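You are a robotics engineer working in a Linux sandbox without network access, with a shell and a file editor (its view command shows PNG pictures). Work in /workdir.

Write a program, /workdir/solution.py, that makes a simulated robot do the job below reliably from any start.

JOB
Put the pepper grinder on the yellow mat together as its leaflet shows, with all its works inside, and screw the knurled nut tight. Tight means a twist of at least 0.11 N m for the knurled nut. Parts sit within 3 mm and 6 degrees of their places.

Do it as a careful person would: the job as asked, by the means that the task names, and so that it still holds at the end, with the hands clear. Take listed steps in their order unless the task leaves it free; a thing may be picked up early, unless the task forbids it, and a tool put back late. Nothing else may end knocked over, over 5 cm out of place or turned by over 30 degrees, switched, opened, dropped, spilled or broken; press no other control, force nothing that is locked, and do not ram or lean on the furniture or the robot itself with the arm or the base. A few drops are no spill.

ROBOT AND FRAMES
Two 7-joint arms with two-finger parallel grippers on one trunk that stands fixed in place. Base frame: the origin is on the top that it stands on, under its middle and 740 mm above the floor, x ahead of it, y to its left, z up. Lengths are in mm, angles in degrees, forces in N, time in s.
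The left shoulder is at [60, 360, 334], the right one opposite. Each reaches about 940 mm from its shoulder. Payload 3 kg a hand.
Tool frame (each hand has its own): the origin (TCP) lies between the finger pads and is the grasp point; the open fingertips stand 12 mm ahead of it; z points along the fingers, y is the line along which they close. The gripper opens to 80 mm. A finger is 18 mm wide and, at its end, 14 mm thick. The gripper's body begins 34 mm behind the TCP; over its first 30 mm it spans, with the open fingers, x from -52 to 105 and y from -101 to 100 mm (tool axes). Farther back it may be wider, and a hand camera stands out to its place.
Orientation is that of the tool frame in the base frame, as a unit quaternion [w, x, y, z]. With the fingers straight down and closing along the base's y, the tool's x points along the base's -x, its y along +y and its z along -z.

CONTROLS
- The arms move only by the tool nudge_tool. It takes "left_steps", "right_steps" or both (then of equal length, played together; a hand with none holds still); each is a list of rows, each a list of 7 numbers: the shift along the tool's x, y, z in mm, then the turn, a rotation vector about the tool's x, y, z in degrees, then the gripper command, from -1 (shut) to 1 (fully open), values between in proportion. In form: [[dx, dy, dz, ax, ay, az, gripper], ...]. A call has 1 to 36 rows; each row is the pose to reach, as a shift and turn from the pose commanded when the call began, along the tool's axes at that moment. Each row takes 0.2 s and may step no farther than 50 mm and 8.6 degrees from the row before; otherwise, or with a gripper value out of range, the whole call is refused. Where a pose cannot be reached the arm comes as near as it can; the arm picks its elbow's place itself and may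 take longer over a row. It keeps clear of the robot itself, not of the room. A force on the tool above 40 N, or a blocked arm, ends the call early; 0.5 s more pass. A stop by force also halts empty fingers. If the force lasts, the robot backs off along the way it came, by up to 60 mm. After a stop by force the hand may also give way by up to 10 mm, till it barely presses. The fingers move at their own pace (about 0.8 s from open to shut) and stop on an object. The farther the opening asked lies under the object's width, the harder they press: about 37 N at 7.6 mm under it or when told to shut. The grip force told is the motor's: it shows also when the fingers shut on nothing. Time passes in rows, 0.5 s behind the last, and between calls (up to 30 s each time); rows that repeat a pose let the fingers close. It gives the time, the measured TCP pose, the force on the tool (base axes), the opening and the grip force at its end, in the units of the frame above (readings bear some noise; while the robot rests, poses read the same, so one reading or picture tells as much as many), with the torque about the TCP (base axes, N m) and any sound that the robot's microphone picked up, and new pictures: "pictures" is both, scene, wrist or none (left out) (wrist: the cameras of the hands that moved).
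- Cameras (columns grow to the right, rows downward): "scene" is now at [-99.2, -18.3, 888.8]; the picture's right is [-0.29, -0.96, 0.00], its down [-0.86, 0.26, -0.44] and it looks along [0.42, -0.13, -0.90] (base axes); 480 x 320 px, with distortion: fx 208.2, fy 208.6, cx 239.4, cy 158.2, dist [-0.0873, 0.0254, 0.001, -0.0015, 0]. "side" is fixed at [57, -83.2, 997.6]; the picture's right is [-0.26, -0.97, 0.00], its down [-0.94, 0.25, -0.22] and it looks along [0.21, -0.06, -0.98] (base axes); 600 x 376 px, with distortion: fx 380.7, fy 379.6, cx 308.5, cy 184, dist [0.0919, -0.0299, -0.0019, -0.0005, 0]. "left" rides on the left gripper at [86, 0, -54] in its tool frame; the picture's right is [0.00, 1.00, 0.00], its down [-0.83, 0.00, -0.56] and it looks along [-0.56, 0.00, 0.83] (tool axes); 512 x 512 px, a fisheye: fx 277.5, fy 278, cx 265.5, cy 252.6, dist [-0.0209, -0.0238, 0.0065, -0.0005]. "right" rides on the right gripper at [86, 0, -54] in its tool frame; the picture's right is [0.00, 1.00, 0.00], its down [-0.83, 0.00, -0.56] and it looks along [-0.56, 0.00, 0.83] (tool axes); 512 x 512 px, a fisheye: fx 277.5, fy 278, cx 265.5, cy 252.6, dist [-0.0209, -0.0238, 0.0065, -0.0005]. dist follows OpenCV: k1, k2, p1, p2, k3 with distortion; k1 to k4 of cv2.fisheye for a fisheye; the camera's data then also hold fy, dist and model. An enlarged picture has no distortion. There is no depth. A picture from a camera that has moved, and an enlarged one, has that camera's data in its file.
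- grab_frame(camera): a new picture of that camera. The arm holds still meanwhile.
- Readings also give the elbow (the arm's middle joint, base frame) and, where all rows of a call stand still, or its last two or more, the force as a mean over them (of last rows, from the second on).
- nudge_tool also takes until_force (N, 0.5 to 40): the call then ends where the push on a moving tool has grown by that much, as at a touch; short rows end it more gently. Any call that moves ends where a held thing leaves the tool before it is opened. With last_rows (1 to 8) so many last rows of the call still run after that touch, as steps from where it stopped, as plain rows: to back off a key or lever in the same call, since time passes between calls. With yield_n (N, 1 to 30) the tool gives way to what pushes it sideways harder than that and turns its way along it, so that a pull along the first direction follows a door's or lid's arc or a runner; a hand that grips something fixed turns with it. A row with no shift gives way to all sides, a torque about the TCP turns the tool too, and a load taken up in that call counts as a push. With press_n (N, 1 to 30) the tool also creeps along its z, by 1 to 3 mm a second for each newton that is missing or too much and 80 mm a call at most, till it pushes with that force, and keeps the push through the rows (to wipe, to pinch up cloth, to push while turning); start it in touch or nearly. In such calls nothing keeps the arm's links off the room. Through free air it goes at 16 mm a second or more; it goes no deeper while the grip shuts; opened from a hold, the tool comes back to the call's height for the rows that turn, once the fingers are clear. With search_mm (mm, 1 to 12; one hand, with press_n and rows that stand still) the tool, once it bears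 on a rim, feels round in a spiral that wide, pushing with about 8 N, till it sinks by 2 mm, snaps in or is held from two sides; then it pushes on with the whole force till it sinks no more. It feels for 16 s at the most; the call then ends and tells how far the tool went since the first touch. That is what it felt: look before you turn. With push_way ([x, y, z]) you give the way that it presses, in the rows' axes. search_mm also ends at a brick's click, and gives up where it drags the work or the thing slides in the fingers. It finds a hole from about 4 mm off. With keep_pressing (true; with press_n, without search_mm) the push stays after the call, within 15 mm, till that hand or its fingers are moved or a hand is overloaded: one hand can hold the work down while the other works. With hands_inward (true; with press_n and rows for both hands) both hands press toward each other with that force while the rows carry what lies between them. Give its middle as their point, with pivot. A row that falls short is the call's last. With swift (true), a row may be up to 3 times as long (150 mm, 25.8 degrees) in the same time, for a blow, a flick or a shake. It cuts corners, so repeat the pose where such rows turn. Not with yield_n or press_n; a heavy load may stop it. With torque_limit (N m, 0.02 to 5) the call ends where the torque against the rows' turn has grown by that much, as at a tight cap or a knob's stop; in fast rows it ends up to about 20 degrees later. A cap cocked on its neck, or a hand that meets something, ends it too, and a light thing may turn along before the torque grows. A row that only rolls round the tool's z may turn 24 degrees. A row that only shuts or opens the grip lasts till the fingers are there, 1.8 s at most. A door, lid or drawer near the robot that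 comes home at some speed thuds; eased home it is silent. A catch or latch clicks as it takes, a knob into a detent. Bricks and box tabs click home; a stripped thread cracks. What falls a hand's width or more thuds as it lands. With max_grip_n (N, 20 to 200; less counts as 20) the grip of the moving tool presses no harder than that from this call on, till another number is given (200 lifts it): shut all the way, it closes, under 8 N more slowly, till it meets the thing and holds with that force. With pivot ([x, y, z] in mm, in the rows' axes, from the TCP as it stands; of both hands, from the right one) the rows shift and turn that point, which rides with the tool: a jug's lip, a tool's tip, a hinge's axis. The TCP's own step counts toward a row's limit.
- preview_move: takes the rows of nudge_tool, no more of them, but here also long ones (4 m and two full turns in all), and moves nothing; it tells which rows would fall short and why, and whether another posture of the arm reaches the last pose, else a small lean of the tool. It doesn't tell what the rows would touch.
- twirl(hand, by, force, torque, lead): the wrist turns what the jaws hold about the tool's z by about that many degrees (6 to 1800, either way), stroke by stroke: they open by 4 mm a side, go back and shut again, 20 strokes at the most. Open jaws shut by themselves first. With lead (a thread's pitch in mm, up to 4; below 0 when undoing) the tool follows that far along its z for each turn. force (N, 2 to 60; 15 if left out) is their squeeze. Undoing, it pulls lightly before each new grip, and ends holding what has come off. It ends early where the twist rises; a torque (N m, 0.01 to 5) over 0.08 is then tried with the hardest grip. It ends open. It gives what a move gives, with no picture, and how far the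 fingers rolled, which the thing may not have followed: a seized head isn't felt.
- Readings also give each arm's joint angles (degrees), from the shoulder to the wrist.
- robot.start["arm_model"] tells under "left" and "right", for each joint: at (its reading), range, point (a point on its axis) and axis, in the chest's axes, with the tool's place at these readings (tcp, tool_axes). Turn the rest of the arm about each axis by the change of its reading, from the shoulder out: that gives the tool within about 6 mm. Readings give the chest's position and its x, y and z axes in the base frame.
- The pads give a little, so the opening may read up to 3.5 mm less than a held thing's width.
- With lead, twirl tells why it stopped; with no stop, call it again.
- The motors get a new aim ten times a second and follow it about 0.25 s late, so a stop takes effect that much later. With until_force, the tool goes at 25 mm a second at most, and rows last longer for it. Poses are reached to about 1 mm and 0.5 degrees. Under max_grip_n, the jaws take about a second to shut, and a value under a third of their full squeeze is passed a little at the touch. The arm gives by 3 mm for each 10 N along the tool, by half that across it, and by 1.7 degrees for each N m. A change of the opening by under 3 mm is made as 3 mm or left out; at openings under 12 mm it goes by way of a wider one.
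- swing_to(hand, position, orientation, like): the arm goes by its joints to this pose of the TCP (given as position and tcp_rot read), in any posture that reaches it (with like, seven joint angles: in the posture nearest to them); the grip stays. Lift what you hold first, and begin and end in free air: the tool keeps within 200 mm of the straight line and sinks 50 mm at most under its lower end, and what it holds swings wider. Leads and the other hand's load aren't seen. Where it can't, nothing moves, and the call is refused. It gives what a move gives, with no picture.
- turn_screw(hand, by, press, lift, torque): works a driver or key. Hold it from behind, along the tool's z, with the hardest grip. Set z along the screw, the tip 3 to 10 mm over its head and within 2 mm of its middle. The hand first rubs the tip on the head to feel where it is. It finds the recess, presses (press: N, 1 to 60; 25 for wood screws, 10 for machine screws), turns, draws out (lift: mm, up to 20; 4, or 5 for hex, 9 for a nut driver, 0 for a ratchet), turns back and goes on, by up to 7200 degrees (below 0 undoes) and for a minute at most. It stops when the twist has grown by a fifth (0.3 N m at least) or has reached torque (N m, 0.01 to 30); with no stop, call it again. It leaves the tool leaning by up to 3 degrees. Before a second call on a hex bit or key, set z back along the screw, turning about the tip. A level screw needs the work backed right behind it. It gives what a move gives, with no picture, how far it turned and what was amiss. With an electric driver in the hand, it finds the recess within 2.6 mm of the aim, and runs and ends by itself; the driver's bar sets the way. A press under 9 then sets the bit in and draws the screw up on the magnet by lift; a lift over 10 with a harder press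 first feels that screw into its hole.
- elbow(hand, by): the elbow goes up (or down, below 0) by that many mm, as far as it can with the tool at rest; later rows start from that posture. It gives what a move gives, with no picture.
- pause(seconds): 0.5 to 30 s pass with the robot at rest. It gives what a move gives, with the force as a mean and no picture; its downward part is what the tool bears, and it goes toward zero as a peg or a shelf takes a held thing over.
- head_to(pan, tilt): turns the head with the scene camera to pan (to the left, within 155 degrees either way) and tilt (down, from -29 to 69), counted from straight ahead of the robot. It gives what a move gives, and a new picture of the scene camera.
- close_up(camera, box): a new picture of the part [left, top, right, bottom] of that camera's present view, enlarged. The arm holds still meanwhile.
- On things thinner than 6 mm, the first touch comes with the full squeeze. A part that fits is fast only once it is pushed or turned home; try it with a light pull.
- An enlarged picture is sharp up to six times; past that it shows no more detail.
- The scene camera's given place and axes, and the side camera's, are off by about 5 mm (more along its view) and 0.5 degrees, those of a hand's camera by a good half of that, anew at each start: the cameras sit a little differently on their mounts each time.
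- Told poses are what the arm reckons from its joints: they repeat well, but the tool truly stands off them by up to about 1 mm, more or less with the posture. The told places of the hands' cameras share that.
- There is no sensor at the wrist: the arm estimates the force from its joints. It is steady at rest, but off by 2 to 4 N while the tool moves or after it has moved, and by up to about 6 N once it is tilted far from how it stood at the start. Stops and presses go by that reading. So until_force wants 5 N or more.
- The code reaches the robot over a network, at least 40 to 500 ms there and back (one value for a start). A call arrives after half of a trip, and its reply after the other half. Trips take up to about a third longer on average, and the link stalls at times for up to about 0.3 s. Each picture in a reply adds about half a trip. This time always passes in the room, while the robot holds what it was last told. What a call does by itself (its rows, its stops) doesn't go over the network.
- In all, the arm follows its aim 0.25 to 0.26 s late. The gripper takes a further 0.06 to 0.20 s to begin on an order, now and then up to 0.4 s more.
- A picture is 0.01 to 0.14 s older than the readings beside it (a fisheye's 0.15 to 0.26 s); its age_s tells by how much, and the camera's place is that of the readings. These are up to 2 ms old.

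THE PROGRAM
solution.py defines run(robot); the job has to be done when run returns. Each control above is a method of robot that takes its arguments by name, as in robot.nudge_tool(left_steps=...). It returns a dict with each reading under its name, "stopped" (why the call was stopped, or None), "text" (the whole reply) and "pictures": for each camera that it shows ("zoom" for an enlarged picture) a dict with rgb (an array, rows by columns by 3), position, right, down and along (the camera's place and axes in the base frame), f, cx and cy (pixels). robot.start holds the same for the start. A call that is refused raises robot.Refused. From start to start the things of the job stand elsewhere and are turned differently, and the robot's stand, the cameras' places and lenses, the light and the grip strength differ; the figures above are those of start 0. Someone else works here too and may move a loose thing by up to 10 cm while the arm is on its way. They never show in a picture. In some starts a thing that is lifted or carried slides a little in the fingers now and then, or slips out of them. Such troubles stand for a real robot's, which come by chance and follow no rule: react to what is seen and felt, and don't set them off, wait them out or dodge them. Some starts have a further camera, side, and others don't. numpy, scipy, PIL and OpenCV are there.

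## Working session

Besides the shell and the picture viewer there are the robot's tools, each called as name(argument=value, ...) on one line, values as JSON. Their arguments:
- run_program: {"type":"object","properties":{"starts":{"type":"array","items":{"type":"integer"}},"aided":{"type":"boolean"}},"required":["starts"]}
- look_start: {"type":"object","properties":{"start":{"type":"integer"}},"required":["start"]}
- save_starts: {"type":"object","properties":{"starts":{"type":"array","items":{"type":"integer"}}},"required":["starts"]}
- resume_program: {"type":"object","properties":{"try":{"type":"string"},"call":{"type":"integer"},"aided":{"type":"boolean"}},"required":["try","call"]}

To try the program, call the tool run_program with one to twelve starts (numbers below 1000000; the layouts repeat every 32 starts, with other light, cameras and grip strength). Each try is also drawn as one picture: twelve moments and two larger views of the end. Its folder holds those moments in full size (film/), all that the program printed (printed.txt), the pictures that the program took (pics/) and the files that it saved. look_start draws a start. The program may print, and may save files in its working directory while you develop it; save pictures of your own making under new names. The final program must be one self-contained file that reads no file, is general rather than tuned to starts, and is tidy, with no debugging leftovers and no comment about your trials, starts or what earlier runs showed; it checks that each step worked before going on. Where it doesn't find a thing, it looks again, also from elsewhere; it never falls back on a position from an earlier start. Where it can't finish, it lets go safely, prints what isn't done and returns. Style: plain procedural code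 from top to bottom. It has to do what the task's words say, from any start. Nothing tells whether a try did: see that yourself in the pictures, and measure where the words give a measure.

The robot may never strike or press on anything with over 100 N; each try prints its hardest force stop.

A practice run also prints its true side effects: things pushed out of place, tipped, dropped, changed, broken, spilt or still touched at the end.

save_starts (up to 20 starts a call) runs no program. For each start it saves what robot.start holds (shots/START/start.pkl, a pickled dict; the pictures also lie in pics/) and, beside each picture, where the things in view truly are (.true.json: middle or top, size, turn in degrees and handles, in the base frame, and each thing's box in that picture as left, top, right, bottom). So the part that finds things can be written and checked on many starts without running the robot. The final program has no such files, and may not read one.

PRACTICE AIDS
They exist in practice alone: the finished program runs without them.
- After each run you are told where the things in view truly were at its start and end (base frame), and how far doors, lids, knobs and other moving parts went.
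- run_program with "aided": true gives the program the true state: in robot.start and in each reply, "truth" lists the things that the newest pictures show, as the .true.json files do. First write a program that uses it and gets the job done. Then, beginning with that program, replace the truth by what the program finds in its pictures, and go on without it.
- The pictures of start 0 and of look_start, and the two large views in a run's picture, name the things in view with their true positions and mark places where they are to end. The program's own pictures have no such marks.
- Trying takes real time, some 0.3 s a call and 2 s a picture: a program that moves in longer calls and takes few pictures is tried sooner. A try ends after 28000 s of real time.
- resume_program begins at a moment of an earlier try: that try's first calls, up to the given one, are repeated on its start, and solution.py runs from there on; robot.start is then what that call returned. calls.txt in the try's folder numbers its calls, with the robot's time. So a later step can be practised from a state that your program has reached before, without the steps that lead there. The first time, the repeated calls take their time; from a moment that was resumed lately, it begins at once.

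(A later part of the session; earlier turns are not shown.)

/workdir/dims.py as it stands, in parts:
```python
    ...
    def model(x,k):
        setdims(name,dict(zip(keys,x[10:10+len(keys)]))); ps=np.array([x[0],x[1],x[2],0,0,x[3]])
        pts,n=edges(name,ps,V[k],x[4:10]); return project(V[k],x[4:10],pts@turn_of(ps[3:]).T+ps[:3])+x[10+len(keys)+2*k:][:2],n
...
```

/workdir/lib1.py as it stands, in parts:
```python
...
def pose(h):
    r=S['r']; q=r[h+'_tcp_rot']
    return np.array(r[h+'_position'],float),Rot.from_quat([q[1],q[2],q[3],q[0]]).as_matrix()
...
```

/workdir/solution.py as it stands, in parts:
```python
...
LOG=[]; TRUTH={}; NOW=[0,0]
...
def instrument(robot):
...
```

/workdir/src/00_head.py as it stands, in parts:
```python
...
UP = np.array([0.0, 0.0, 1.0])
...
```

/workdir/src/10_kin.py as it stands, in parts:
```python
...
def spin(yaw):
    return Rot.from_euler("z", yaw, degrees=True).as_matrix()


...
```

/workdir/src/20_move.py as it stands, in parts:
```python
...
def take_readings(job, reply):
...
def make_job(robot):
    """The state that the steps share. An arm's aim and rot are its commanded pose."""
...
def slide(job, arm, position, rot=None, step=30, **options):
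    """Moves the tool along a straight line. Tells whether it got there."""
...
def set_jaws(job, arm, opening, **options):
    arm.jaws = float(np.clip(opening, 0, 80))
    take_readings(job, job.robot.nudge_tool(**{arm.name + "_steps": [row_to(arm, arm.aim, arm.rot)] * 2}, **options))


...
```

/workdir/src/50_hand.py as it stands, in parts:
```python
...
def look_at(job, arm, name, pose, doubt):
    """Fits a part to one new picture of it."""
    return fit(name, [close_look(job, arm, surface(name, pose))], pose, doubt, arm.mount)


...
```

```bash
cd /workdir; cat src/50_hand.py src/85_dbg.txt src/90_test.py; cat build.sh last.sh dev.py lay.py showlog.py
```

```text
# ---------------------------------------------------------------- taking and setting down

def look_at(job, arm, name, pose, doubt):
    """Fits a part to one new picture of it."""
    return fit(name, [close_look(job, arm, surface(name, pose))], pose, doubt, arm.mount)


def load_pose(arm):
    return pose_of(arm.position + arm.rot @ arm.load.foot, arm.rot @ arm.load.rot)


def hold(arm, name, pose):
    """Notes how a part sits in the hand."""
    arm.load = SimpleNamespace(name=name, foot=(pose[:3] - arm.position) @ arm.rot, rot=arm.rot.T @ turn_of(pose[3:]))


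def loaded_boxes(arm):
    points = surface(arm.load.name, pose_of(arm.load.foot, arm.load.rot))
    return np.vstack([hand_boxes(WIDTH[arm.load.name] + JAW_ROOM), [[points.min(0), points.max(0)]]])


def check_load(job, arm):
    """Sees whether the part is still in the hand, and how it sits there now."""
    name = arm.load.name
    if arm.opening < WIDTH[name] - 5:
        arm.load = None
        raise Retry(f"the {name} is not in the hand")
    seen = look_at(job, arm, name, load_pose(arm), [1.5, 1.5, 2, 2, 2, 4])
    hold(arm, name, seen.pose)


def grip_place(name, pose, rot):
    """Where the TCP goes to grip a part."""
    return pose[:3] + (FINGERTIPS[name] + 12 / -rot[2, 2]) * UP


def grips(job, arm, name, leans):
    """Ways down to a part on the table, the best first."""
    pose = job.places[name]
    yaws = pose[5] + np.arange(0, 360, 90 if name == "spindle" else 15)
    ways = []
    for lean in leans:
        for yaw in yaws:
            rot = tool_axes(yaw, lean)
            place = grip_place(name, pose, rot)
            path = way_down(arm, np.linspace(place + 70 * UP, place, 5), rot, FREE_AIR + place[2])
            ways.append(SimpleNamespace(path=path, rot=rot, lean=lean, cost=abs(lean) / 12))
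    return rank(job, arm, ways, hand_boxes(WIDTH[name] + JAW_ROOM), obstacles(job, name))


def take(job, arm, name, ways):
    """Grips a part on the table and lifts it into free air. Tells whether one of the ways was in reach."""
    way = enter(job, arm, ways)
    if way is None:
        return False
    arm.jaws = WIDTH[name] + JAW_ROOM
    slide(job, arm, way.path[5], until_force=12)
    seen = look_at(job, arm, name, job.places[name], [2, 2, 0.5, 0.01, 0.01, 3])
    job.places[name] = seen.pose
    place = grip_place(name, seen.pose, way.rot)
    slide(job, arm, place + 45 * UP)
    if not slide(job, arm, place, step=5, until_force=8):
        slide(job, arm, way.path[5])
        slide(job, arm, way.path[0])
        raise Retry(f"the fingers met something on the way to the {name}")
    set_jaws(job, arm, 0, max_grip_n=GRIP)
    pose = job.places.pop(name)
    pose[:3] += way.rot[:, 1] * np.dot(arm.position - pose[:3], way.rot[:, 1])
    hold(arm, name, pose)
    slide(job, arm, place + 70 * UP, step=20)
    slide(job, arm, way.path[0])
    check_load(job, arm)
    return True


def upright(arm):
    """The tool's orientation that is nearest to its present one and has the load upright."""
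    pose = load_pose(arm)
    return turn_of([pose[3], pose[4], 0]).T @ arm.rot


def set_down(job, arm, spots):
    """Stands the part in the hand on the first of these spots that is in reach."""
    name = arm.load.name
    for spot in spots:
        ways = []
        for turn in range(0, 360, 15):
            rot = spin(turn) @ upright(arm)
            place = spot - rot @ arm.load.foot
            path = way_down(arm, np.linspace(place + 70 * UP, place, 5), rot, FREE_AIR + place[2])
            ways.append(SimpleNamespace(path=path, rot=rot, cost=0.0))
        way = enter(job, arm, rank(job, arm, ways, loaded_boxes(arm), obstacles(job)))
        if way is not None:
            break
    else:
        raise GiveUp(f"there is no room to set the {name} down")
    slide(job, arm, way.path[5])
    check_load(job, arm)
    slide(job, arm, spot + 8 * UP - arm.rot @ arm.load.foot, step=10)
    slide(job, arm, spot - 1.5 * UP - arm.rot @ arm.load.foot, step=2, until_force=6)
    job.places[name] = np.array([*load_pose(arm)[:2], spot[2], 0, 0, load_pose(arm)[5]])
    let_go(job, arm)
    slide(job, arm, way.path[5], step=20)
    slide(job, arm, way.path[0])


def let_go(job, arm):
    set_jaws(job, arm, WIDTH[arm.load.name] + JAW_ROOM)
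    arm.load = None


# ---------------------------------------------------------------- putting the parts on the spindle

def spindle_tip(job):
    pose = job.places["spindle"]
    return pose[:3] + turn_of(pose[3:])[:, 2] * TIP


def ways_on(job, arm):
    """Ways that carry the load past two places for a look at the spindle, over it, and down as far as the hand can go."""
    name, spindle, tip = arm.load.name, job.places["spindle"], spindle_tip(job)
    keyed = "square" in SHAPES[name]
    turns = spindle[5] - load_pose(arm)[5] + np.arange(0, 360, 90) if keyed else np.arange(0, 360, 20)
    lowest, rot = spindle[:3] + max(SEAT[name], LOWEST.get(name, 0)) * UP, upright(arm)
    shaft = column(3, 100, TIP) + spindle[:3]
    while gap_to_points(lowest - rot @ arm.load.foot, rot, np.array(HAND_BOXES, float), shaft) < 2.5:
        lowest = lowest + UP
    ways = []
    for turn in turns:
        rot = spin(turn) @ upright(arm)
        over, camera = tip + 15 * UP - rot @ arm.load.foot, rot @ CAMERA_PLACE * [1, 1, 0]
        aside = over - camera * max(1 - 20 / np.linalg.norm(camera), (size_of(name)[0] + 18) / np.linalg.norm(camera))
        stops = [aside - 18 * rot[:, 1], aside + 18 * rot[:, 1], *np.linspace(over, lowest - rot @ arm.load.foot, 4)]
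        ways.append(SimpleNamespace(path=way_down(arm, stops, rot, FREE_AIR + over[2] - TIP - 15), rot=rot, cost=0.0,
                                    depth=tip[2] - lowest[2]))
    loose = [surface(other, pose) for other, pose in job.places.items() if other != "spindle" and other not in job.done]
    return rank(job, arm, ways, loaded_boxes(arm), np.vstack(loose + [[[0, 0, -999]]]))


def bring_over(job, arm):
    """Brings the load over the spindle's tip, both newly measured. Returns the way, or None if there is none."""
    way = enter(job, arm, ways_on(job, arm))
    if way is None:
        return None
    spindle, views = job.places["spindle"], []
    for stop in way.path[5:7]:
        slide(job, arm, stop)
        views.append(close_look(job, arm, column(9, 112, 136) + spindle[:3]))
    seen = fit("spindle", views, spindle, [1, 1, 0.7, 0.1, 0.1, 2], arm.mount)
    job.places["spindle"] = seen.pose
    check_load(job, arm)
    rot = upright(arm)
    if "square" in SHAPES[arm.load.name]:
        rot = spin((seen.pose[5] - load_pose(arm)[5] + 45) % 90 - 45) @ rot
    slide(job, arm, spindle_tip(job) + 10 * UP - rot @ arm.load.foot, rot)
    return way


def put_on(job, arm):
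    """Threads the load on the spindle, lowers it as far as the hand can go, and lets it slide home."""
    name = arm.load.name
    way = bring_over(job, arm)
    if way is None:
        return False
    tip, rot = spindle_tip(job) - arm.rot @ arm.load.foot, arm.rot
    for dx, dy, twist in PROBES:
        aim = tip + [dx, dy, 0]
        slide(job, arm, aim + 3 * UP, spin(twist) @ rot)
        slide(job, arm, aim - way.depth * UP, step=2.5, until_force=7)
        print('DBG insert', (dx, dy, twist), 'depth', tip[2] - arm.position[2], 'of', way.depth, arm.force)
        if tip[2] - arm.position[2] > way.depth - 2:
            break
        slide(job, arm, [*arm.aim[:2], tip[2] + 3], step=5)
    else:
        raise GiveUp(f"the {name} doesn't go on")
    let_go(job, arm)
    slide(job, arm, [*arm.aim[:2], TIP + 28], step=15)
    job.places[name] = np.array([*job.places["spindle"][:2], SEAT[name], 0, 0, job.places["spindle"][5]])
    seen = look_at(job, arm, name, job.places[name], [0.7, 0.7, 3, 1, 1, 3])
    job.done.append(name)
    slide(job, arm, way.path[0])
    return True



import pickle,time
np.set_printoptions(precision=2,suppress=True,linewidth=200)
N={'grinder spindle':'spindle','grinding cone':'cone','grinding ring':'ring','grinder spring':'spring','grinder body':'body','guide bush':'bush','grinder head':'head','knurled nut':'nut'}
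LOG=[]; TRUTH={}; NOW=[0,0]
_fit=fit
def fit(name,views,pose,doubt,mount,mount_doubt=0.0,**kw):
    import inspect
    st=[f.function for f in inspect.stack(0)[1:4]]; tag=st[1] if st[0]=='look_at' else st[0]
    r=_fit(name,views,np.array(pose,float),np.array(doubt,float),mount,mount_doubt,**kw)
    print(f'  [{NOW[0]}] fit {len(LOG)}',tag,name,r.pose,'d',r.pose-pose,'found',r.found)
    LOG.append(dict(tag=tag,name=name,pics=[dict(rgb=v.rgb.astype('u1'),f=v.f,cx=v.centre[0],cy=v.centre[1],position=v.position,right=v.axes[0],down=v.axes[1],along=v.axes[2]) for v in views],guess=np.array(pose,float),doubt=np.array(doubt,float),md=mount_doubt,mount0=mount,pose=r.pose.copy(),mount=r.mount,shifts=r.shifts,found=r.found,call=NOW[0],truth=TRUTH.get(name)))
    return r
_enter=enter
def enter(job,arm,ways):
    w=_enter(job,arm,ways)
    if w is None: print(f'  [{NOW[0]}] enter: none of',len(ways))
    else: print(f'  [{NOW[0]}] enter #{[x is w for x in ways].index(True)} of {len(ways)} lean',getattr(w,'lean',''),'cost %.1f gap %.0f'%(w.cost,w.gap),w.path[-1],arm.joints.round())
    return w
def instrument(robot):
    def note(r):
        for t in r.get('truth',[]) or []:
            if t['name'] in N:
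                n=N[t['name']]; new=np.array([*t['centre'],t['yaw'],t['tilt']])
                TRUTH[n]=new
    note(robot.start)
    for m in ('nudge_tool','twirl','swing_to','preview_move','close_up','grab_frame','pause','head_to','elbow'):
        def wrap(f,m):
            def g(**kw):
                try: r=f(**kw)
                except robot.Refused as e: print(f'  [{NOW[0]}] REFUSED',m,e); raise
                NOW[0]+=1
                note(r)
                ex=[l[:230] for l in r['text'].split('\n') if l and not l.startswith(('left_','right_','chest','head pan','time_s','right joints','left joints'))]
                if m=='preview_move': ex=ex if 'fall short' in r['text'] else []
                if m in('close_up','grab_frame'): ex=[]
                if ex: print(f'  [{NOW[0]}] >>',m,ex)
                return r
            return g
        setattr(robot,m,wrap(getattr(robot,m),m))
def run(robot):
  instrument(robot)
  try: run2(robot)
  finally: pickle.dump(LOG,open('log.pkl','wb'))
def run2(robot):
    job=make_job(robot); arm=job.arms['right']; left=job.arms['left']; job.leaflet_x=535
    for t in robot.start['truth']:
        if t['name'] in N: job.places[N[t['name']]]=np.array([*t['centre'][:2],0.3,0,0,t['yaw']])
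    def goto(arm,p,R):
        idx,t,st=follow(arm,np.array([[p]],float),np.array([R])); return swing(job,arm,np.array(p,float),R,t[st.argmin()][0])
    goto(left,[350,330,400],tool_axes(0))
    sp=job.places['spindle']; V=[]
    for yaw in (-60,40,140):
        R=tool_axes(yaw); goto(arm,sp[:3]+[0,0,185]-R[:,0]*62,R)
        V.append(close_look(job,arm,np.vstack([circle(32,0,8),circle(12,134,8)])+sp[:3]))
    r=fit('spindle',V,sp,[1,1,.01,.01,.01,3],arm.mount,np.array([3,3,3,.4,.4,.4]))
    r=fit('spindle',V,r.pose,[1,1,.01,.01,.01,3],r.mount,np.array([1,1,1,.3,.3,.3])); print('mount',r.mount)
    arm.mount=r.mount; job.places['spindle']=r.pose
    slide(job,arm,arm.aim+60*UP)
    for name in ('cone','ring','spring','body','bush','head'):
        print(name); t0=time.time()
        ways=grips(job,arm,name,(0,-12,-25,-40)); print('planned in',time.time()-t0)
        assert take(job,arm,name,ways)
        assert put_on(job,arm)
    assert take(job,arm,'nut',grips(job,arm,'nut',(0,)))
    way=bring_over(job,arm)
    tip=spindle_tip(job)-arm.rot@arm.load.foot
    slide(job,arm,tip+3*UP)
    ok=slide(job,arm,tip-8*UP,step=1.5,until_force=6); print(ok,'depth',tip[2]-arm.position[2],arm.force)
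    look_at(job,arm,'nut',load_pose(arm),[1,1,1,1,1,1])
#!/bin/bash
cat "$@" > solution.py
ls -d runs/* | tail -${1:-1} | head -1
import glob,pickle,time,sys,os
for _f in sorted(glob.glob('/workdir/src/[0-8]*.py')): exec(compile(open(_f).read(),_f,'exec'))
np.set_printoptions(precision=2,suppress=True,linewidth=170)
def draw(name,pose,view,mount,shift=(0,0),gam=0.75,label=None,**kw):
    im=(255*(view.rgb/255)**gam).astype('u1').copy()
    pts,n=edges(name,pose,view,mount,**kw)
    if len(pts):
      px=project(view,mount,pts@turn_of(pose[3:]).T+pose[:3])+shift
      miss,sure=find_edges(view,px,n,3)
      for p,m,s in zip(px,miss,sure):
        cv2.circle(im,(int(p[0]*16),int(p[1]*16)),20,(0,255,0) if s>0.5 and abs(m)<2 else (255,0,0),-1,cv2.LINE_AA,4)
    if label: cv2.putText(im,label,(5,22),0,0.7,(255,0,255),2)
    return im
def sheet(ims,cols,size=None,out='/workdir/m.png'):
    if size: ims=[cv2.resize(i,(size,size*i.shape[0]//i.shape[1]),interpolation=cv2.INTER_AREA) for i in ims]
    ims=list(ims)+[ims[0]*0]*(-len(ims)%cols)
    cv2.imwrite(out,np.vstack([np.hstack(ims[i:i+cols]) for i in range(0,len(ims),cols)])[...,::-1])
import json,glob,pickle,sys,os,numpy as np
N={'grinder spindle':'spindle','grinding cone':'cone','grinding ring':'ring','grinder spring':'spring','grinder body':'body','guide bush':'bush','grinder head':'head','knurled nut':'nut'}
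def layout(s):
    T={};L=[]
    for f in glob.glob(f'/workdir/shots/{s}/pics/*.true.json'):
        for t in json.load(open(f))['things']:
            if t['name'] in N: T[N[t['name']]]=t
            elif t['name']=='leaflet': L.append(t)
    return T,min(L,key=lambda t:t['centre'][1])
if __name__=='__main__':
  for s in range(16):
    T,L=layout(s)
    d=pickle.load(open(f'shots/{s}/start.pkl','rb'))
    o=f"{s} {len(T)} leaf{L['centre'][:2]} {'side' in d['pictures']} "
    P=np.array([t['centre'][:2] for t in T.values()])
    D=np.linalg.norm(P[:,None]-P[None],axis=2)+np.eye(len(P))*999
    o+=f"x{P[:,0].min():.0f}..{P[:,0].max():.0f} dy{P[:,1].min()-L['centre'][1]:.0f}..{P[:,1].max()-L['centre'][1]:.0f} mind {D.min():.0f} | "
    for k,t in T.items():
        c=np.array(t['centre'][:2]); r=np.linalg.norm(c-[60,-360]); l=np.linalg.norm(c-[60,360])
        if r<240: o+=f"{k}{c} r{r:.0f} l{l:.0f}; "
        if t['tilt']: o+='TILT'
    print(o)
from dev import *
L=pickle.load(open(sys.argv[1]+'/log.pkl','rb')); tags=sys.argv[2].split(',') if len(sys.argv)>2 else None
ims=[draw(l['name'],l['pose'],make_view(p),l['mount'],l['shifts'][k],label=f"{i} {l['tag']} {l['name']}") for i,l in enumerate(L) if not tags or l['tag'] in tags or str(i) in tags for k,p in enumerate(l['pics'])]
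c=min(len(ims),6 if len(ims)>12 else 4); sheet(ims,c,min(512,1700//c))
```

```bash
cd /workdir; cat src/92_head.txt src/92_res.py t3.py; ls runs | tail -30; cat runs/$(ls runs | tail -1)/printed.txt | tail -40
```

```text
def run(robot):
  instrument(robot)
  try: run2(robot)
  finally: pickle.dump(LOG,open('log.pkl','wb'))
def run2(robot):
    robot.start['pictures']=pickle.load(open('/workdir/shots/14/start.pkl','rb'))['pictures']
    job=make_job(robot); arm=job.arms['right']; arm.jaws=0
    arm.mount=np.array([-3.74,-0.05,-0.65,0.41,0.08,-0.02])
    arm.aim=np.array([467.09,-199.19,148.6])
    def yaw(): return np.degrees(np.arctan2(-arm.measured_rot[1,0],-arm.measured_rot[0,0]))
    def show(tag): print(tag,arm.position,'yaw %.0f'%yaw(),'j7',arm.joints[6],'F',arm.force,'T',arm.torque,'open',arm.opening)
    def roll(by,step=20,**kw):
        n=int(np.ceil(abs(by)/step)); j=arm.joints[6]
        r=robot.nudge_tool(right_steps=[[0,0,0,0,0,by*(k+1)/n,arm.jaws/40-1] for k in range(n)],**kw); take_readings(job,r)
        arm.rot=spin(-by)@arm.rot if not r['stopped'] else arm.measured_rot
        if 'press_n' in kw: arm.aim=np.array([*arm.aim[:2],arm.position[2]])
        return r
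    show('start')
def run(robot):
  instrument(robot)
  try: run2(robot)
  finally: pickle.dump(LOG,open('log.pkl','wb'))
def run2(robot):
    robot.start['pictures']=pickle.load(open('/workdir/shots/14/start.pkl','rb'))['pictures']
    job=make_job(robot); arm=job.arms['right']; arm.jaws=0
    arm.mount=np.array([-3.74,-0.05,-0.65,0.41,0.08,-0.02])
    arm.aim=np.array([467.09,-199.19,148.6])
    def yaw(): return np.degrees(np.arctan2(-arm.measured_rot[1,0],-arm.measured_rot[0,0]))
    def show(tag): print(tag,arm.position,'yaw %.0f'%yaw(),'j7',arm.joints[6],'F',arm.force,'T',arm.torque,'open',arm.opening)
    def roll(by,step=20,**kw):
        n=int(np.ceil(abs(by)/step)); j=arm.joints[6]
        r=robot.nudge_tool(right_steps=[[0,0,0,0,0,by*(k+1)/n,arm.jaws/40-1] for k in range(n)],**kw); take_readings(job,r)
        arm.rot=spin(-by)@arm.rot if not r['stopped'] else arm.measured_rot
        if 'press_n' in kw: arm.aim=np.array([*arm.aim[:2],arm.position[2]])
        return r
    show('start')
    arm.aim=np.array([462.09,-197.9,142.12])
    def tr(): return {k:TRUTH[k][[0,1,2,3]].tolist() for k in('spindle','nut') if k in TRUTH}
    def stroke(by,sink,step=20,**kw):
        n=int(np.ceil(abs(by)/step)); g=arm.jaws/40-1
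        rows=[[0,0,sink,0,0,0,g]]*2*(sink!=0)+[[0,0,sink,0,0,by*(i+1)/n,g] for i in range(n)]
        r=robot.nudge_tool(right_steps=rows,**kw); take_readings(job,r); arm.aim=arm.aim+arm.rot[:,2]*rows[-1][2]; arm.rot=spin(-by)@arm.rot
        return r
    def series(tag):
        T=[];F=[];L=[]
        for i in range(14):
            stroke(20,0,5); T.append(arm.torque[2]); F.append(arm.force[2]); L.append(np.degrees(Rot.from_matrix(arm.rot.T@arm.measured_rot).as_rotvec()[2]))
        print(tag,'Fz %.1f Tz mean %.3f sd %.3f lag %.2f sd %.2f'%(np.mean(F),np.mean(T),np.std(T),np.mean(L),np.std(L)),np.array(T))
    for sink in (0,3,6,9.5,0):
        if sink==0: set_jaws(job,arm,36)
        else:
            s=look_at(job,arm,'nut',np.array([*arm.position-15.2*UP,0,0,0]),[1,1,1,.1,.1,1]); print(tr())
            slide(job,arm,s.pose[:3]+15.5*UP); set_jaws(job,arm,0); slide(job,arm,arm.aim-sink*UP,step=2)
        series(sink)
        if sink: slide(job,arm,arm.aim+sink*UP); set_jaws(job,arm,36)
        stroke(-280,0,24)
    s=look_at(job,arm,'nut',np.array([*arm.position-15.2*UP,0,0,0]),[1,1,1,.1,.1,1]); print(tr())
    slide(job,arm,arm.aim+60*UP)
from dev import *
from lay import layout
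def scene_pixels(p,points):
    seen=(points-p['position'])@np.array([p['right'],p['down'],p['along']]).T
    K=np.array([[p['f'],0,p['cx']],[0,p['fy'],p['cy']],[0,0,1]])
    px=cv2.projectPoints(seen.reshape(-1,3),np.zeros(3),np.zeros(3),K,np.array(p['dist']))[0]
    return px.reshape(*points.shape[:-1],2)
ims=[]
G=np.stack([*np.meshgrid(np.arange(0,700,4.),np.arange(-800,800,4.),indexing='ij'),np.zeros((175,400))],-1)
for s in range(16):
    st=pickle.load(open(f'shots/{s}/start.pkl','rb')); p=st['pictures']['scene']
    if s==0: print({k:v for k,v in p.items() if k!='rgb'}); print({k:v for k,v in st['pictures']['right'].items() if k!='rgb'})
    px=scene_pixels(p,G).astype('f4'); im=cv2.remap(p['rgb'],px[...,0],px[...,1],cv2.INTER_LINEAR)
    hsv=cv2.cvtColor(im,cv2.COLOR_RGB2HSV)
    T,L=layout(s); c=(int((L['centre'][1]+800)/4),int(340/4))
    win=hsv[c[1]-20:c[1]+20,c[0]-30:c[0]+30].reshape(-1,3); y=win[(win[:,1]>90)]
    print(s,L['centre'],np.percentile(y,[10,50,90],axis=0).T.tolist() if len(y) else None,'table',hsv[30,230],st['left_position'],st['right_position'])
    ims.append(im[::-1,::-1].copy())
sheet(ims,4,420)
002_start0
003_start0
004_start0
005_start9
006_start15
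007_start14
008_start14
009_start14
010_start14
011_start14
012_start14
013_start14
014_start14
015_start14
016_start14
017_start14
018_start14
019_start14
020_start14
021_start14
022_start14
start [ 461.9 -197.7  142.7] yaw -143 j7 -194.3 F [ 3.5 -0.3 -0.1] T [ 0.05  0.19 -0.14] open 19.8
0 Fz -0.6 Tz mean 0.047 sd 0.060 lag -0.13 sd 0.16 [ 0.01  0.03  0.1  -0.01  0.02 -0.06  0.15  0.1   0.04  0.07 -0.03  0.15  0.04  0.05]
  [17] fit 0 run2 nut [ 461.82 -197.73  126.57   -0.     -0.      0.02] d [-0.58  0.07 -0.63 -0.   -0.    0.02] found [0.79]
{'spindle': [463.0, -197.0, 67.0, 57.0], 'nut': [463.0, -197.0, 136.0, 21.0]}
3 Fz 3.9 Tz mean 0.047 sd 0.123 lag -0.12 sd 0.09 [ 0.17 -0.07  0.15 -0.01  0.15 -0.04  0.15  0.07 -0.05  0.25  0.19 -0.11 -0.14 -0.05]
  [38] fit 1 run2 nut [ 460.35 -197.76  127.19    0.     -0.      0.03] d [-1.25  0.34  0.09  0.   -0.    0.03] found [0.67]
{'spindle': [461.0, -197.0, 67.0, 144.0], 'nut': [461.0, -197.0, 136.0, 108.0]}
6 Fz 12.6 Tz mean 0.104 sd 0.109 lag -0.38 sd 0.15 [ 0.01  0.01  0.    0.21 -0.08  0.11  0.16  0.14  0.09 -0.01  0.23  0.22  0.06  0.31]
  [59] fit 2 run2 nut [ 459.5  -197.01  127.68   -0.      0.     -0.02] d [-0.8   0.59  0.08 -0.    0.   -0.02] found [0.61]
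{'spindle': [459.0, -197.0, 67.0, -123.0], 'nut': [459.0, -197.0, 136.0, -162.0]}
9.5 Fz 20.1 Tz mean 0.207 sd 0.088 lag -0.46 sd 0.13 [0.01 0.25 0.34 0.21 0.14 0.35 0.19 0.31 0.16 0.16 0.28 0.18 0.17 0.15]
0 Fz -0.9 Tz mean -0.012 sd 0.073 lag -0.06 sd 0.16 [ 0.01  0.05  0.14 -0.04 -0.06  0.01 -0.1   0.05  0.03  0.03  0.   -0.13 -0.03 -0.13]
  [96] fit 3 run2 nut [ 458.83 -197.56  128.21   -0.     -0.     -0.03] d [-0.57 -0.36 -0.19 -0.   -0.   -0.03] found [0.59]
{'spindle': [458.0, -198.0, 67.0, -28.0], 'nut': [458.0, -198.0, 136.0, -72.0]}
```

```bash
cd /workdir; cat > src/93_res.py <<'EOF'
def run(robot):
  instrument(robot)
  try: run2(robot)
  finally: pickle.dump(LOG,open('log.pkl','wb'))
def run2(robot):
    robot.start['pictures']=pickle.load(open('/workdir/shots/14/start.pkl','rb'))['pictures']
    job=make_job(robot); arm=job.arms['right']; arm.jaws=0
    print({k:v['range'].tolist() for k,v in [(a.name,a.model) for a in job.arms.values()]})
    print([(a.model['axis'].round(2).tolist(),a.model['tool_axes'].round(2).tolist(),a.model['at']) for a in job.arms.values()])
    arm.mount=np.array([-3.74,-0.05,-0.65,0.41,0.08,-0.02])
    arm.aim=np.array([462.09,-197.9,142.12])
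    def tr(): return {k:TRUTH[k][[0,1,2,3]].tolist() for k in('spindle','nut') if k in TRUTH}
    def stroke(by,sink,step=20,**kw):
        n=int(np.ceil(abs(by)/step)); g=arm.jaws/40-1
        rows=[[0,0,sink,0,0,0,g]]*2*(sink!=0)+[[0,0,sink,0,0,by*(i+1)/n,g] for i in range(n)]
        r=robot.nudge_tool(right_steps=rows,**kw); take_readings(job,r); arm.aim=arm.aim+arm.rot[:,2]*rows[-1][2]; arm.rot=spin(-by)@arm.rot
        return r
    def series(tag):
        T=[];F=[];L=[]
        for i in range(14):
            stroke(20,0,5); T.append(arm.torque[2]); F.append(arm.force[2]); L.append(np.degrees(Rot.from_matrix(arm.rot.T@arm.measured_rot).as_rotvec()[2]))
        print(tag,'Fz %.1f Tz mean %.3f sd %.3f lag %.2f sd %.2f'%(np.mean(F),np.mean(T),np.std(T),np.mean(L),np.std(L)),np.array(T),arm.position)
    for sink in (0,11,13.5,16,0):
        if sink==0: set_jaws(job,arm,36)
        else:
            s=look_at(job,arm,'nut',np.array([*arm.position-15.2*UP,0,0,0]),[1,1,1,.1,.1,1]); print(tr())
            slide(job,arm,np.array([*s.pose[:2],143.])); set_jaws(job,arm,0)
            a=arm.aim-sink*UP; stroke(0.01,sink/2); stroke(0.01,sink/2)
        series(sink)
        if sink: stroke(0.01,-sink); set_jaws(job,arm,36)
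        stroke(-280,0,24)
    s=look_at(job,arm,'nut',np.array([*arm.position-15.2*UP,0,0,0]),[1,1,1,.1,.1,1]); print(tr())
    slide(job,arm,arm.aim+60*UP)
EOF
./build.sh src/00* src/10* src/20* src/30* src/50* src/85_dbg.txt src/93_res.py; ls runs/021_start14
```

```text
calls.txt
film
film.png
log.pkl
pics
printed.txt
solution.py
```

resume_program(try="021_start14", call=259, aided=true)

```text
start 14: the program ran to its end; ended at 552 s after 100 calls; force stops 0; side effects: none; picture: runs/023_start14/film.png
truly, at the start (base frame, mm): grinder spindle middle [467.0, -200.0, 67.0], turned -18.0 degrees; grinding cone middle [362.0, -141.0, 9.0], turned 144.0 degrees; grinding ring middle [279.0, -173.0, 9.0], turned 59.0 degrees; grinder spring middle [285.0, -269.0, 10.0], turned 138.0 degrees; grinder body middle [465.0, -74.0, 43.0], turned 87.0 degrees; guide bush middle [337.0, -89.0, 6.0], turned 99.0 degrees; grinder head middle [369.0, -308.0, 18.0], turned -91.0 degrees; knurled nut middle [365.0, -371.0, 9.0], turned -119.0 degrees; leaflet middle [640.0, -197.0, 133.0], turned -90.0 degrees; cheese slate middle [425.0, 95.0, 7.0], turned -90.0 degrees; goat cheese box middle [425.0, 180.0, 14.0], turned -80.0 degrees
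truly, at the end (base frame, mm): grinder spindle middle [461.0, -198.0, 67.0], turned -5.0 degrees; grinder body middle [461.0, -199.0, 49.0], turned -121.0 degrees; grinder head middle [461.0, -198.0, 110.0], turned 172.0 degrees; knurled nut middle [461.0, -198.0, 136.0], turned -65.0 degrees; leaflet middle [640.0, -197.0, 133.0], turned -90.0 degrees; cheese slate middle [425.0, 95.0, 7.0], turned -90.0 degrees; gauze panel middle [346.0, 450.0, 48.0], turned -90.0 degrees; gauze panel middle [388.0, 450.0, 48.0], turned -90.0 degrees; gauze panel middle [304.0, 450.0, 48.0], turned -90.0 degrees; cheese safe frame middle [328.0, 295.0, 57.0], turned -90.0 degrees; gauze panel middle [262.0, 450.0, 48.0], turned -90.0 degrees; panel holder middle [325.0, 450.0, 9.0], turned -90.0 degrees; thumb nut middle [219.0, 330.0, 8.0], turned -90.0 degrees; thumb nut middle [219.0, 260.0, 8.0], turned -90.0 degrees; goat cheese box middle [425.0, 180.0, 14.0], turned -80.0 degrees; cheese safe roof middle [290.0, 132.0, 16.0], turned -90.0 degrees
{'right': [[-164.0, 164.0], [-99.0, 99.0], [-164.0, 164.0], [6.0, 174.0], [-164.0, 164.0], [-33.0, 179.0], [-209.0, 119.0]], 'left': [[-164.0, 164.0], [-99.0, 99.0], [-164.0, 164.0], [6.0, 174.0], [-164.0, 164.0], [-33.0, 179.0], [-209.0, 119.0]]}
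[([[0.0, 0.0, 1.0], [0.41, 0.91, 0.0], [-0.44, 0.2, 0.88], [0.41, 0.91, 0.0], [0.83, -0.38, -0.41], [0.41, 0.91, -0.0], [-0.0, 0.0, -1.0]], [[-1.0, -0.0, 0.0], [-0.0, 1.0, 0.0], [-0.0, 0.0, -1.0]], array([-23.99, -28.75,  -0.51, 142.91,  -0.28,  65.91, -24.34])), ([[0.0, 0.0, -1.0], [0.58, 0.82, 0.0], [-0.27, 0.19, -0.95], [0.66, 0.75, -0.04], [-0.69, 0.63, 0.36], [0.68, 0.74, -0.0], [0.0, 0.0, 1.0]], [[-1.0, -0.0, 0.0], [-0.0, 1.0, -0.0], [-0.0, -0.0, -1.0]], array([35.28, 19.07,  6.75, 92.08, -2.34, 68.97, 42.57]))]
0 Fz -0.6 Tz mean 0.041 sd 0.060 lag -0.11 sd 0.13 [ 0.01  0.01  0.1  -0.01  0.02 -0.02  0.15  0.1   0.07  0.08 -0.04  0.13 -0.01 -0.01] [ 462.8 -197.6  142.2]
  [17] fit 0 run2 nut [ 462.   -197.65  126.77   -0.     -0.      0.02] d [-0.9   0.15 -0.33 -0.   -0.    0.02] found [0.74]
{'spindle': [463.0, -197.0, 67.0, 57.0], 'nut': [463.0, -197.0, 136.0, 21.0]}
11 Fz 21.6 Tz mean 0.204 sd 0.078 lag -0.50 sd 0.13 [0.12 0.3  0.22 0.26 0.15 0.18 0.26 0.21 0.28 0.35 0.04 0.18 0.15 0.16] [ 465.5 -196.3  142.5]
  [39] fit 1 run2 nut [ 461.33 -196.83  127.86   -0.      0.     -0.03] d [-0.27  0.27 -0.34 -0.    0.   -0.03] found [0.64]
{'spindle': [461.0, -197.0, 67.0, 153.0], 'nut': [461.0, -197.0, 136.0, 109.0]}
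13.5 Fz 27.5 Tz mean 0.226 sd 0.101 lag -0.60 sd 0.12 [0.   0.3  0.11 0.29 0.22 0.32 0.27 0.1  0.33 0.37 0.15 0.22 0.29 0.19] [ 465.3 -195.7  142.5]
  [61] fit 2 run2 nut [ 461.31 -197.09  127.83    0.      0.      0.  ] d [ 0.01 -0.29 -0.57  0.    0.    0.  ] found [0.55]
{'spindle': [461.0, -198.0, 67.0, -108.0], 'nut': [461.0, -198.0, 136.0, -159.0]}
16 Fz 32.6 Tz mean 0.321 sd 0.090 lag -0.80 sd 0.10 [0.18 0.44 0.27 0.4  0.27 0.24 0.34 0.24 0.26 0.25 0.48 0.33 0.46 0.33] [ 465.3 -195.5  142.4]
0 Fz -1.0 Tz mean 0.029 sd 0.070 lag -0.08 sd 0.15 [-0.05  0.   -0.13  0.12  0.03  0.02  0.06  0.06  0.06  0.11  0.01  0.02  0.14 -0.04] [ 461.5 -197.6  142.8]
  [99] fit 3 run2 nut [ 461.03 -198.    127.71    0.      0.     -0.  ] d [-0.07 -1.    0.01  0.    0.   -0.  ] found [0.61]
{'spindle': [461.0, -198.0, 67.0, -5.0], 'nut': [461.0, -198.0, 136.0, -65.0]}
```

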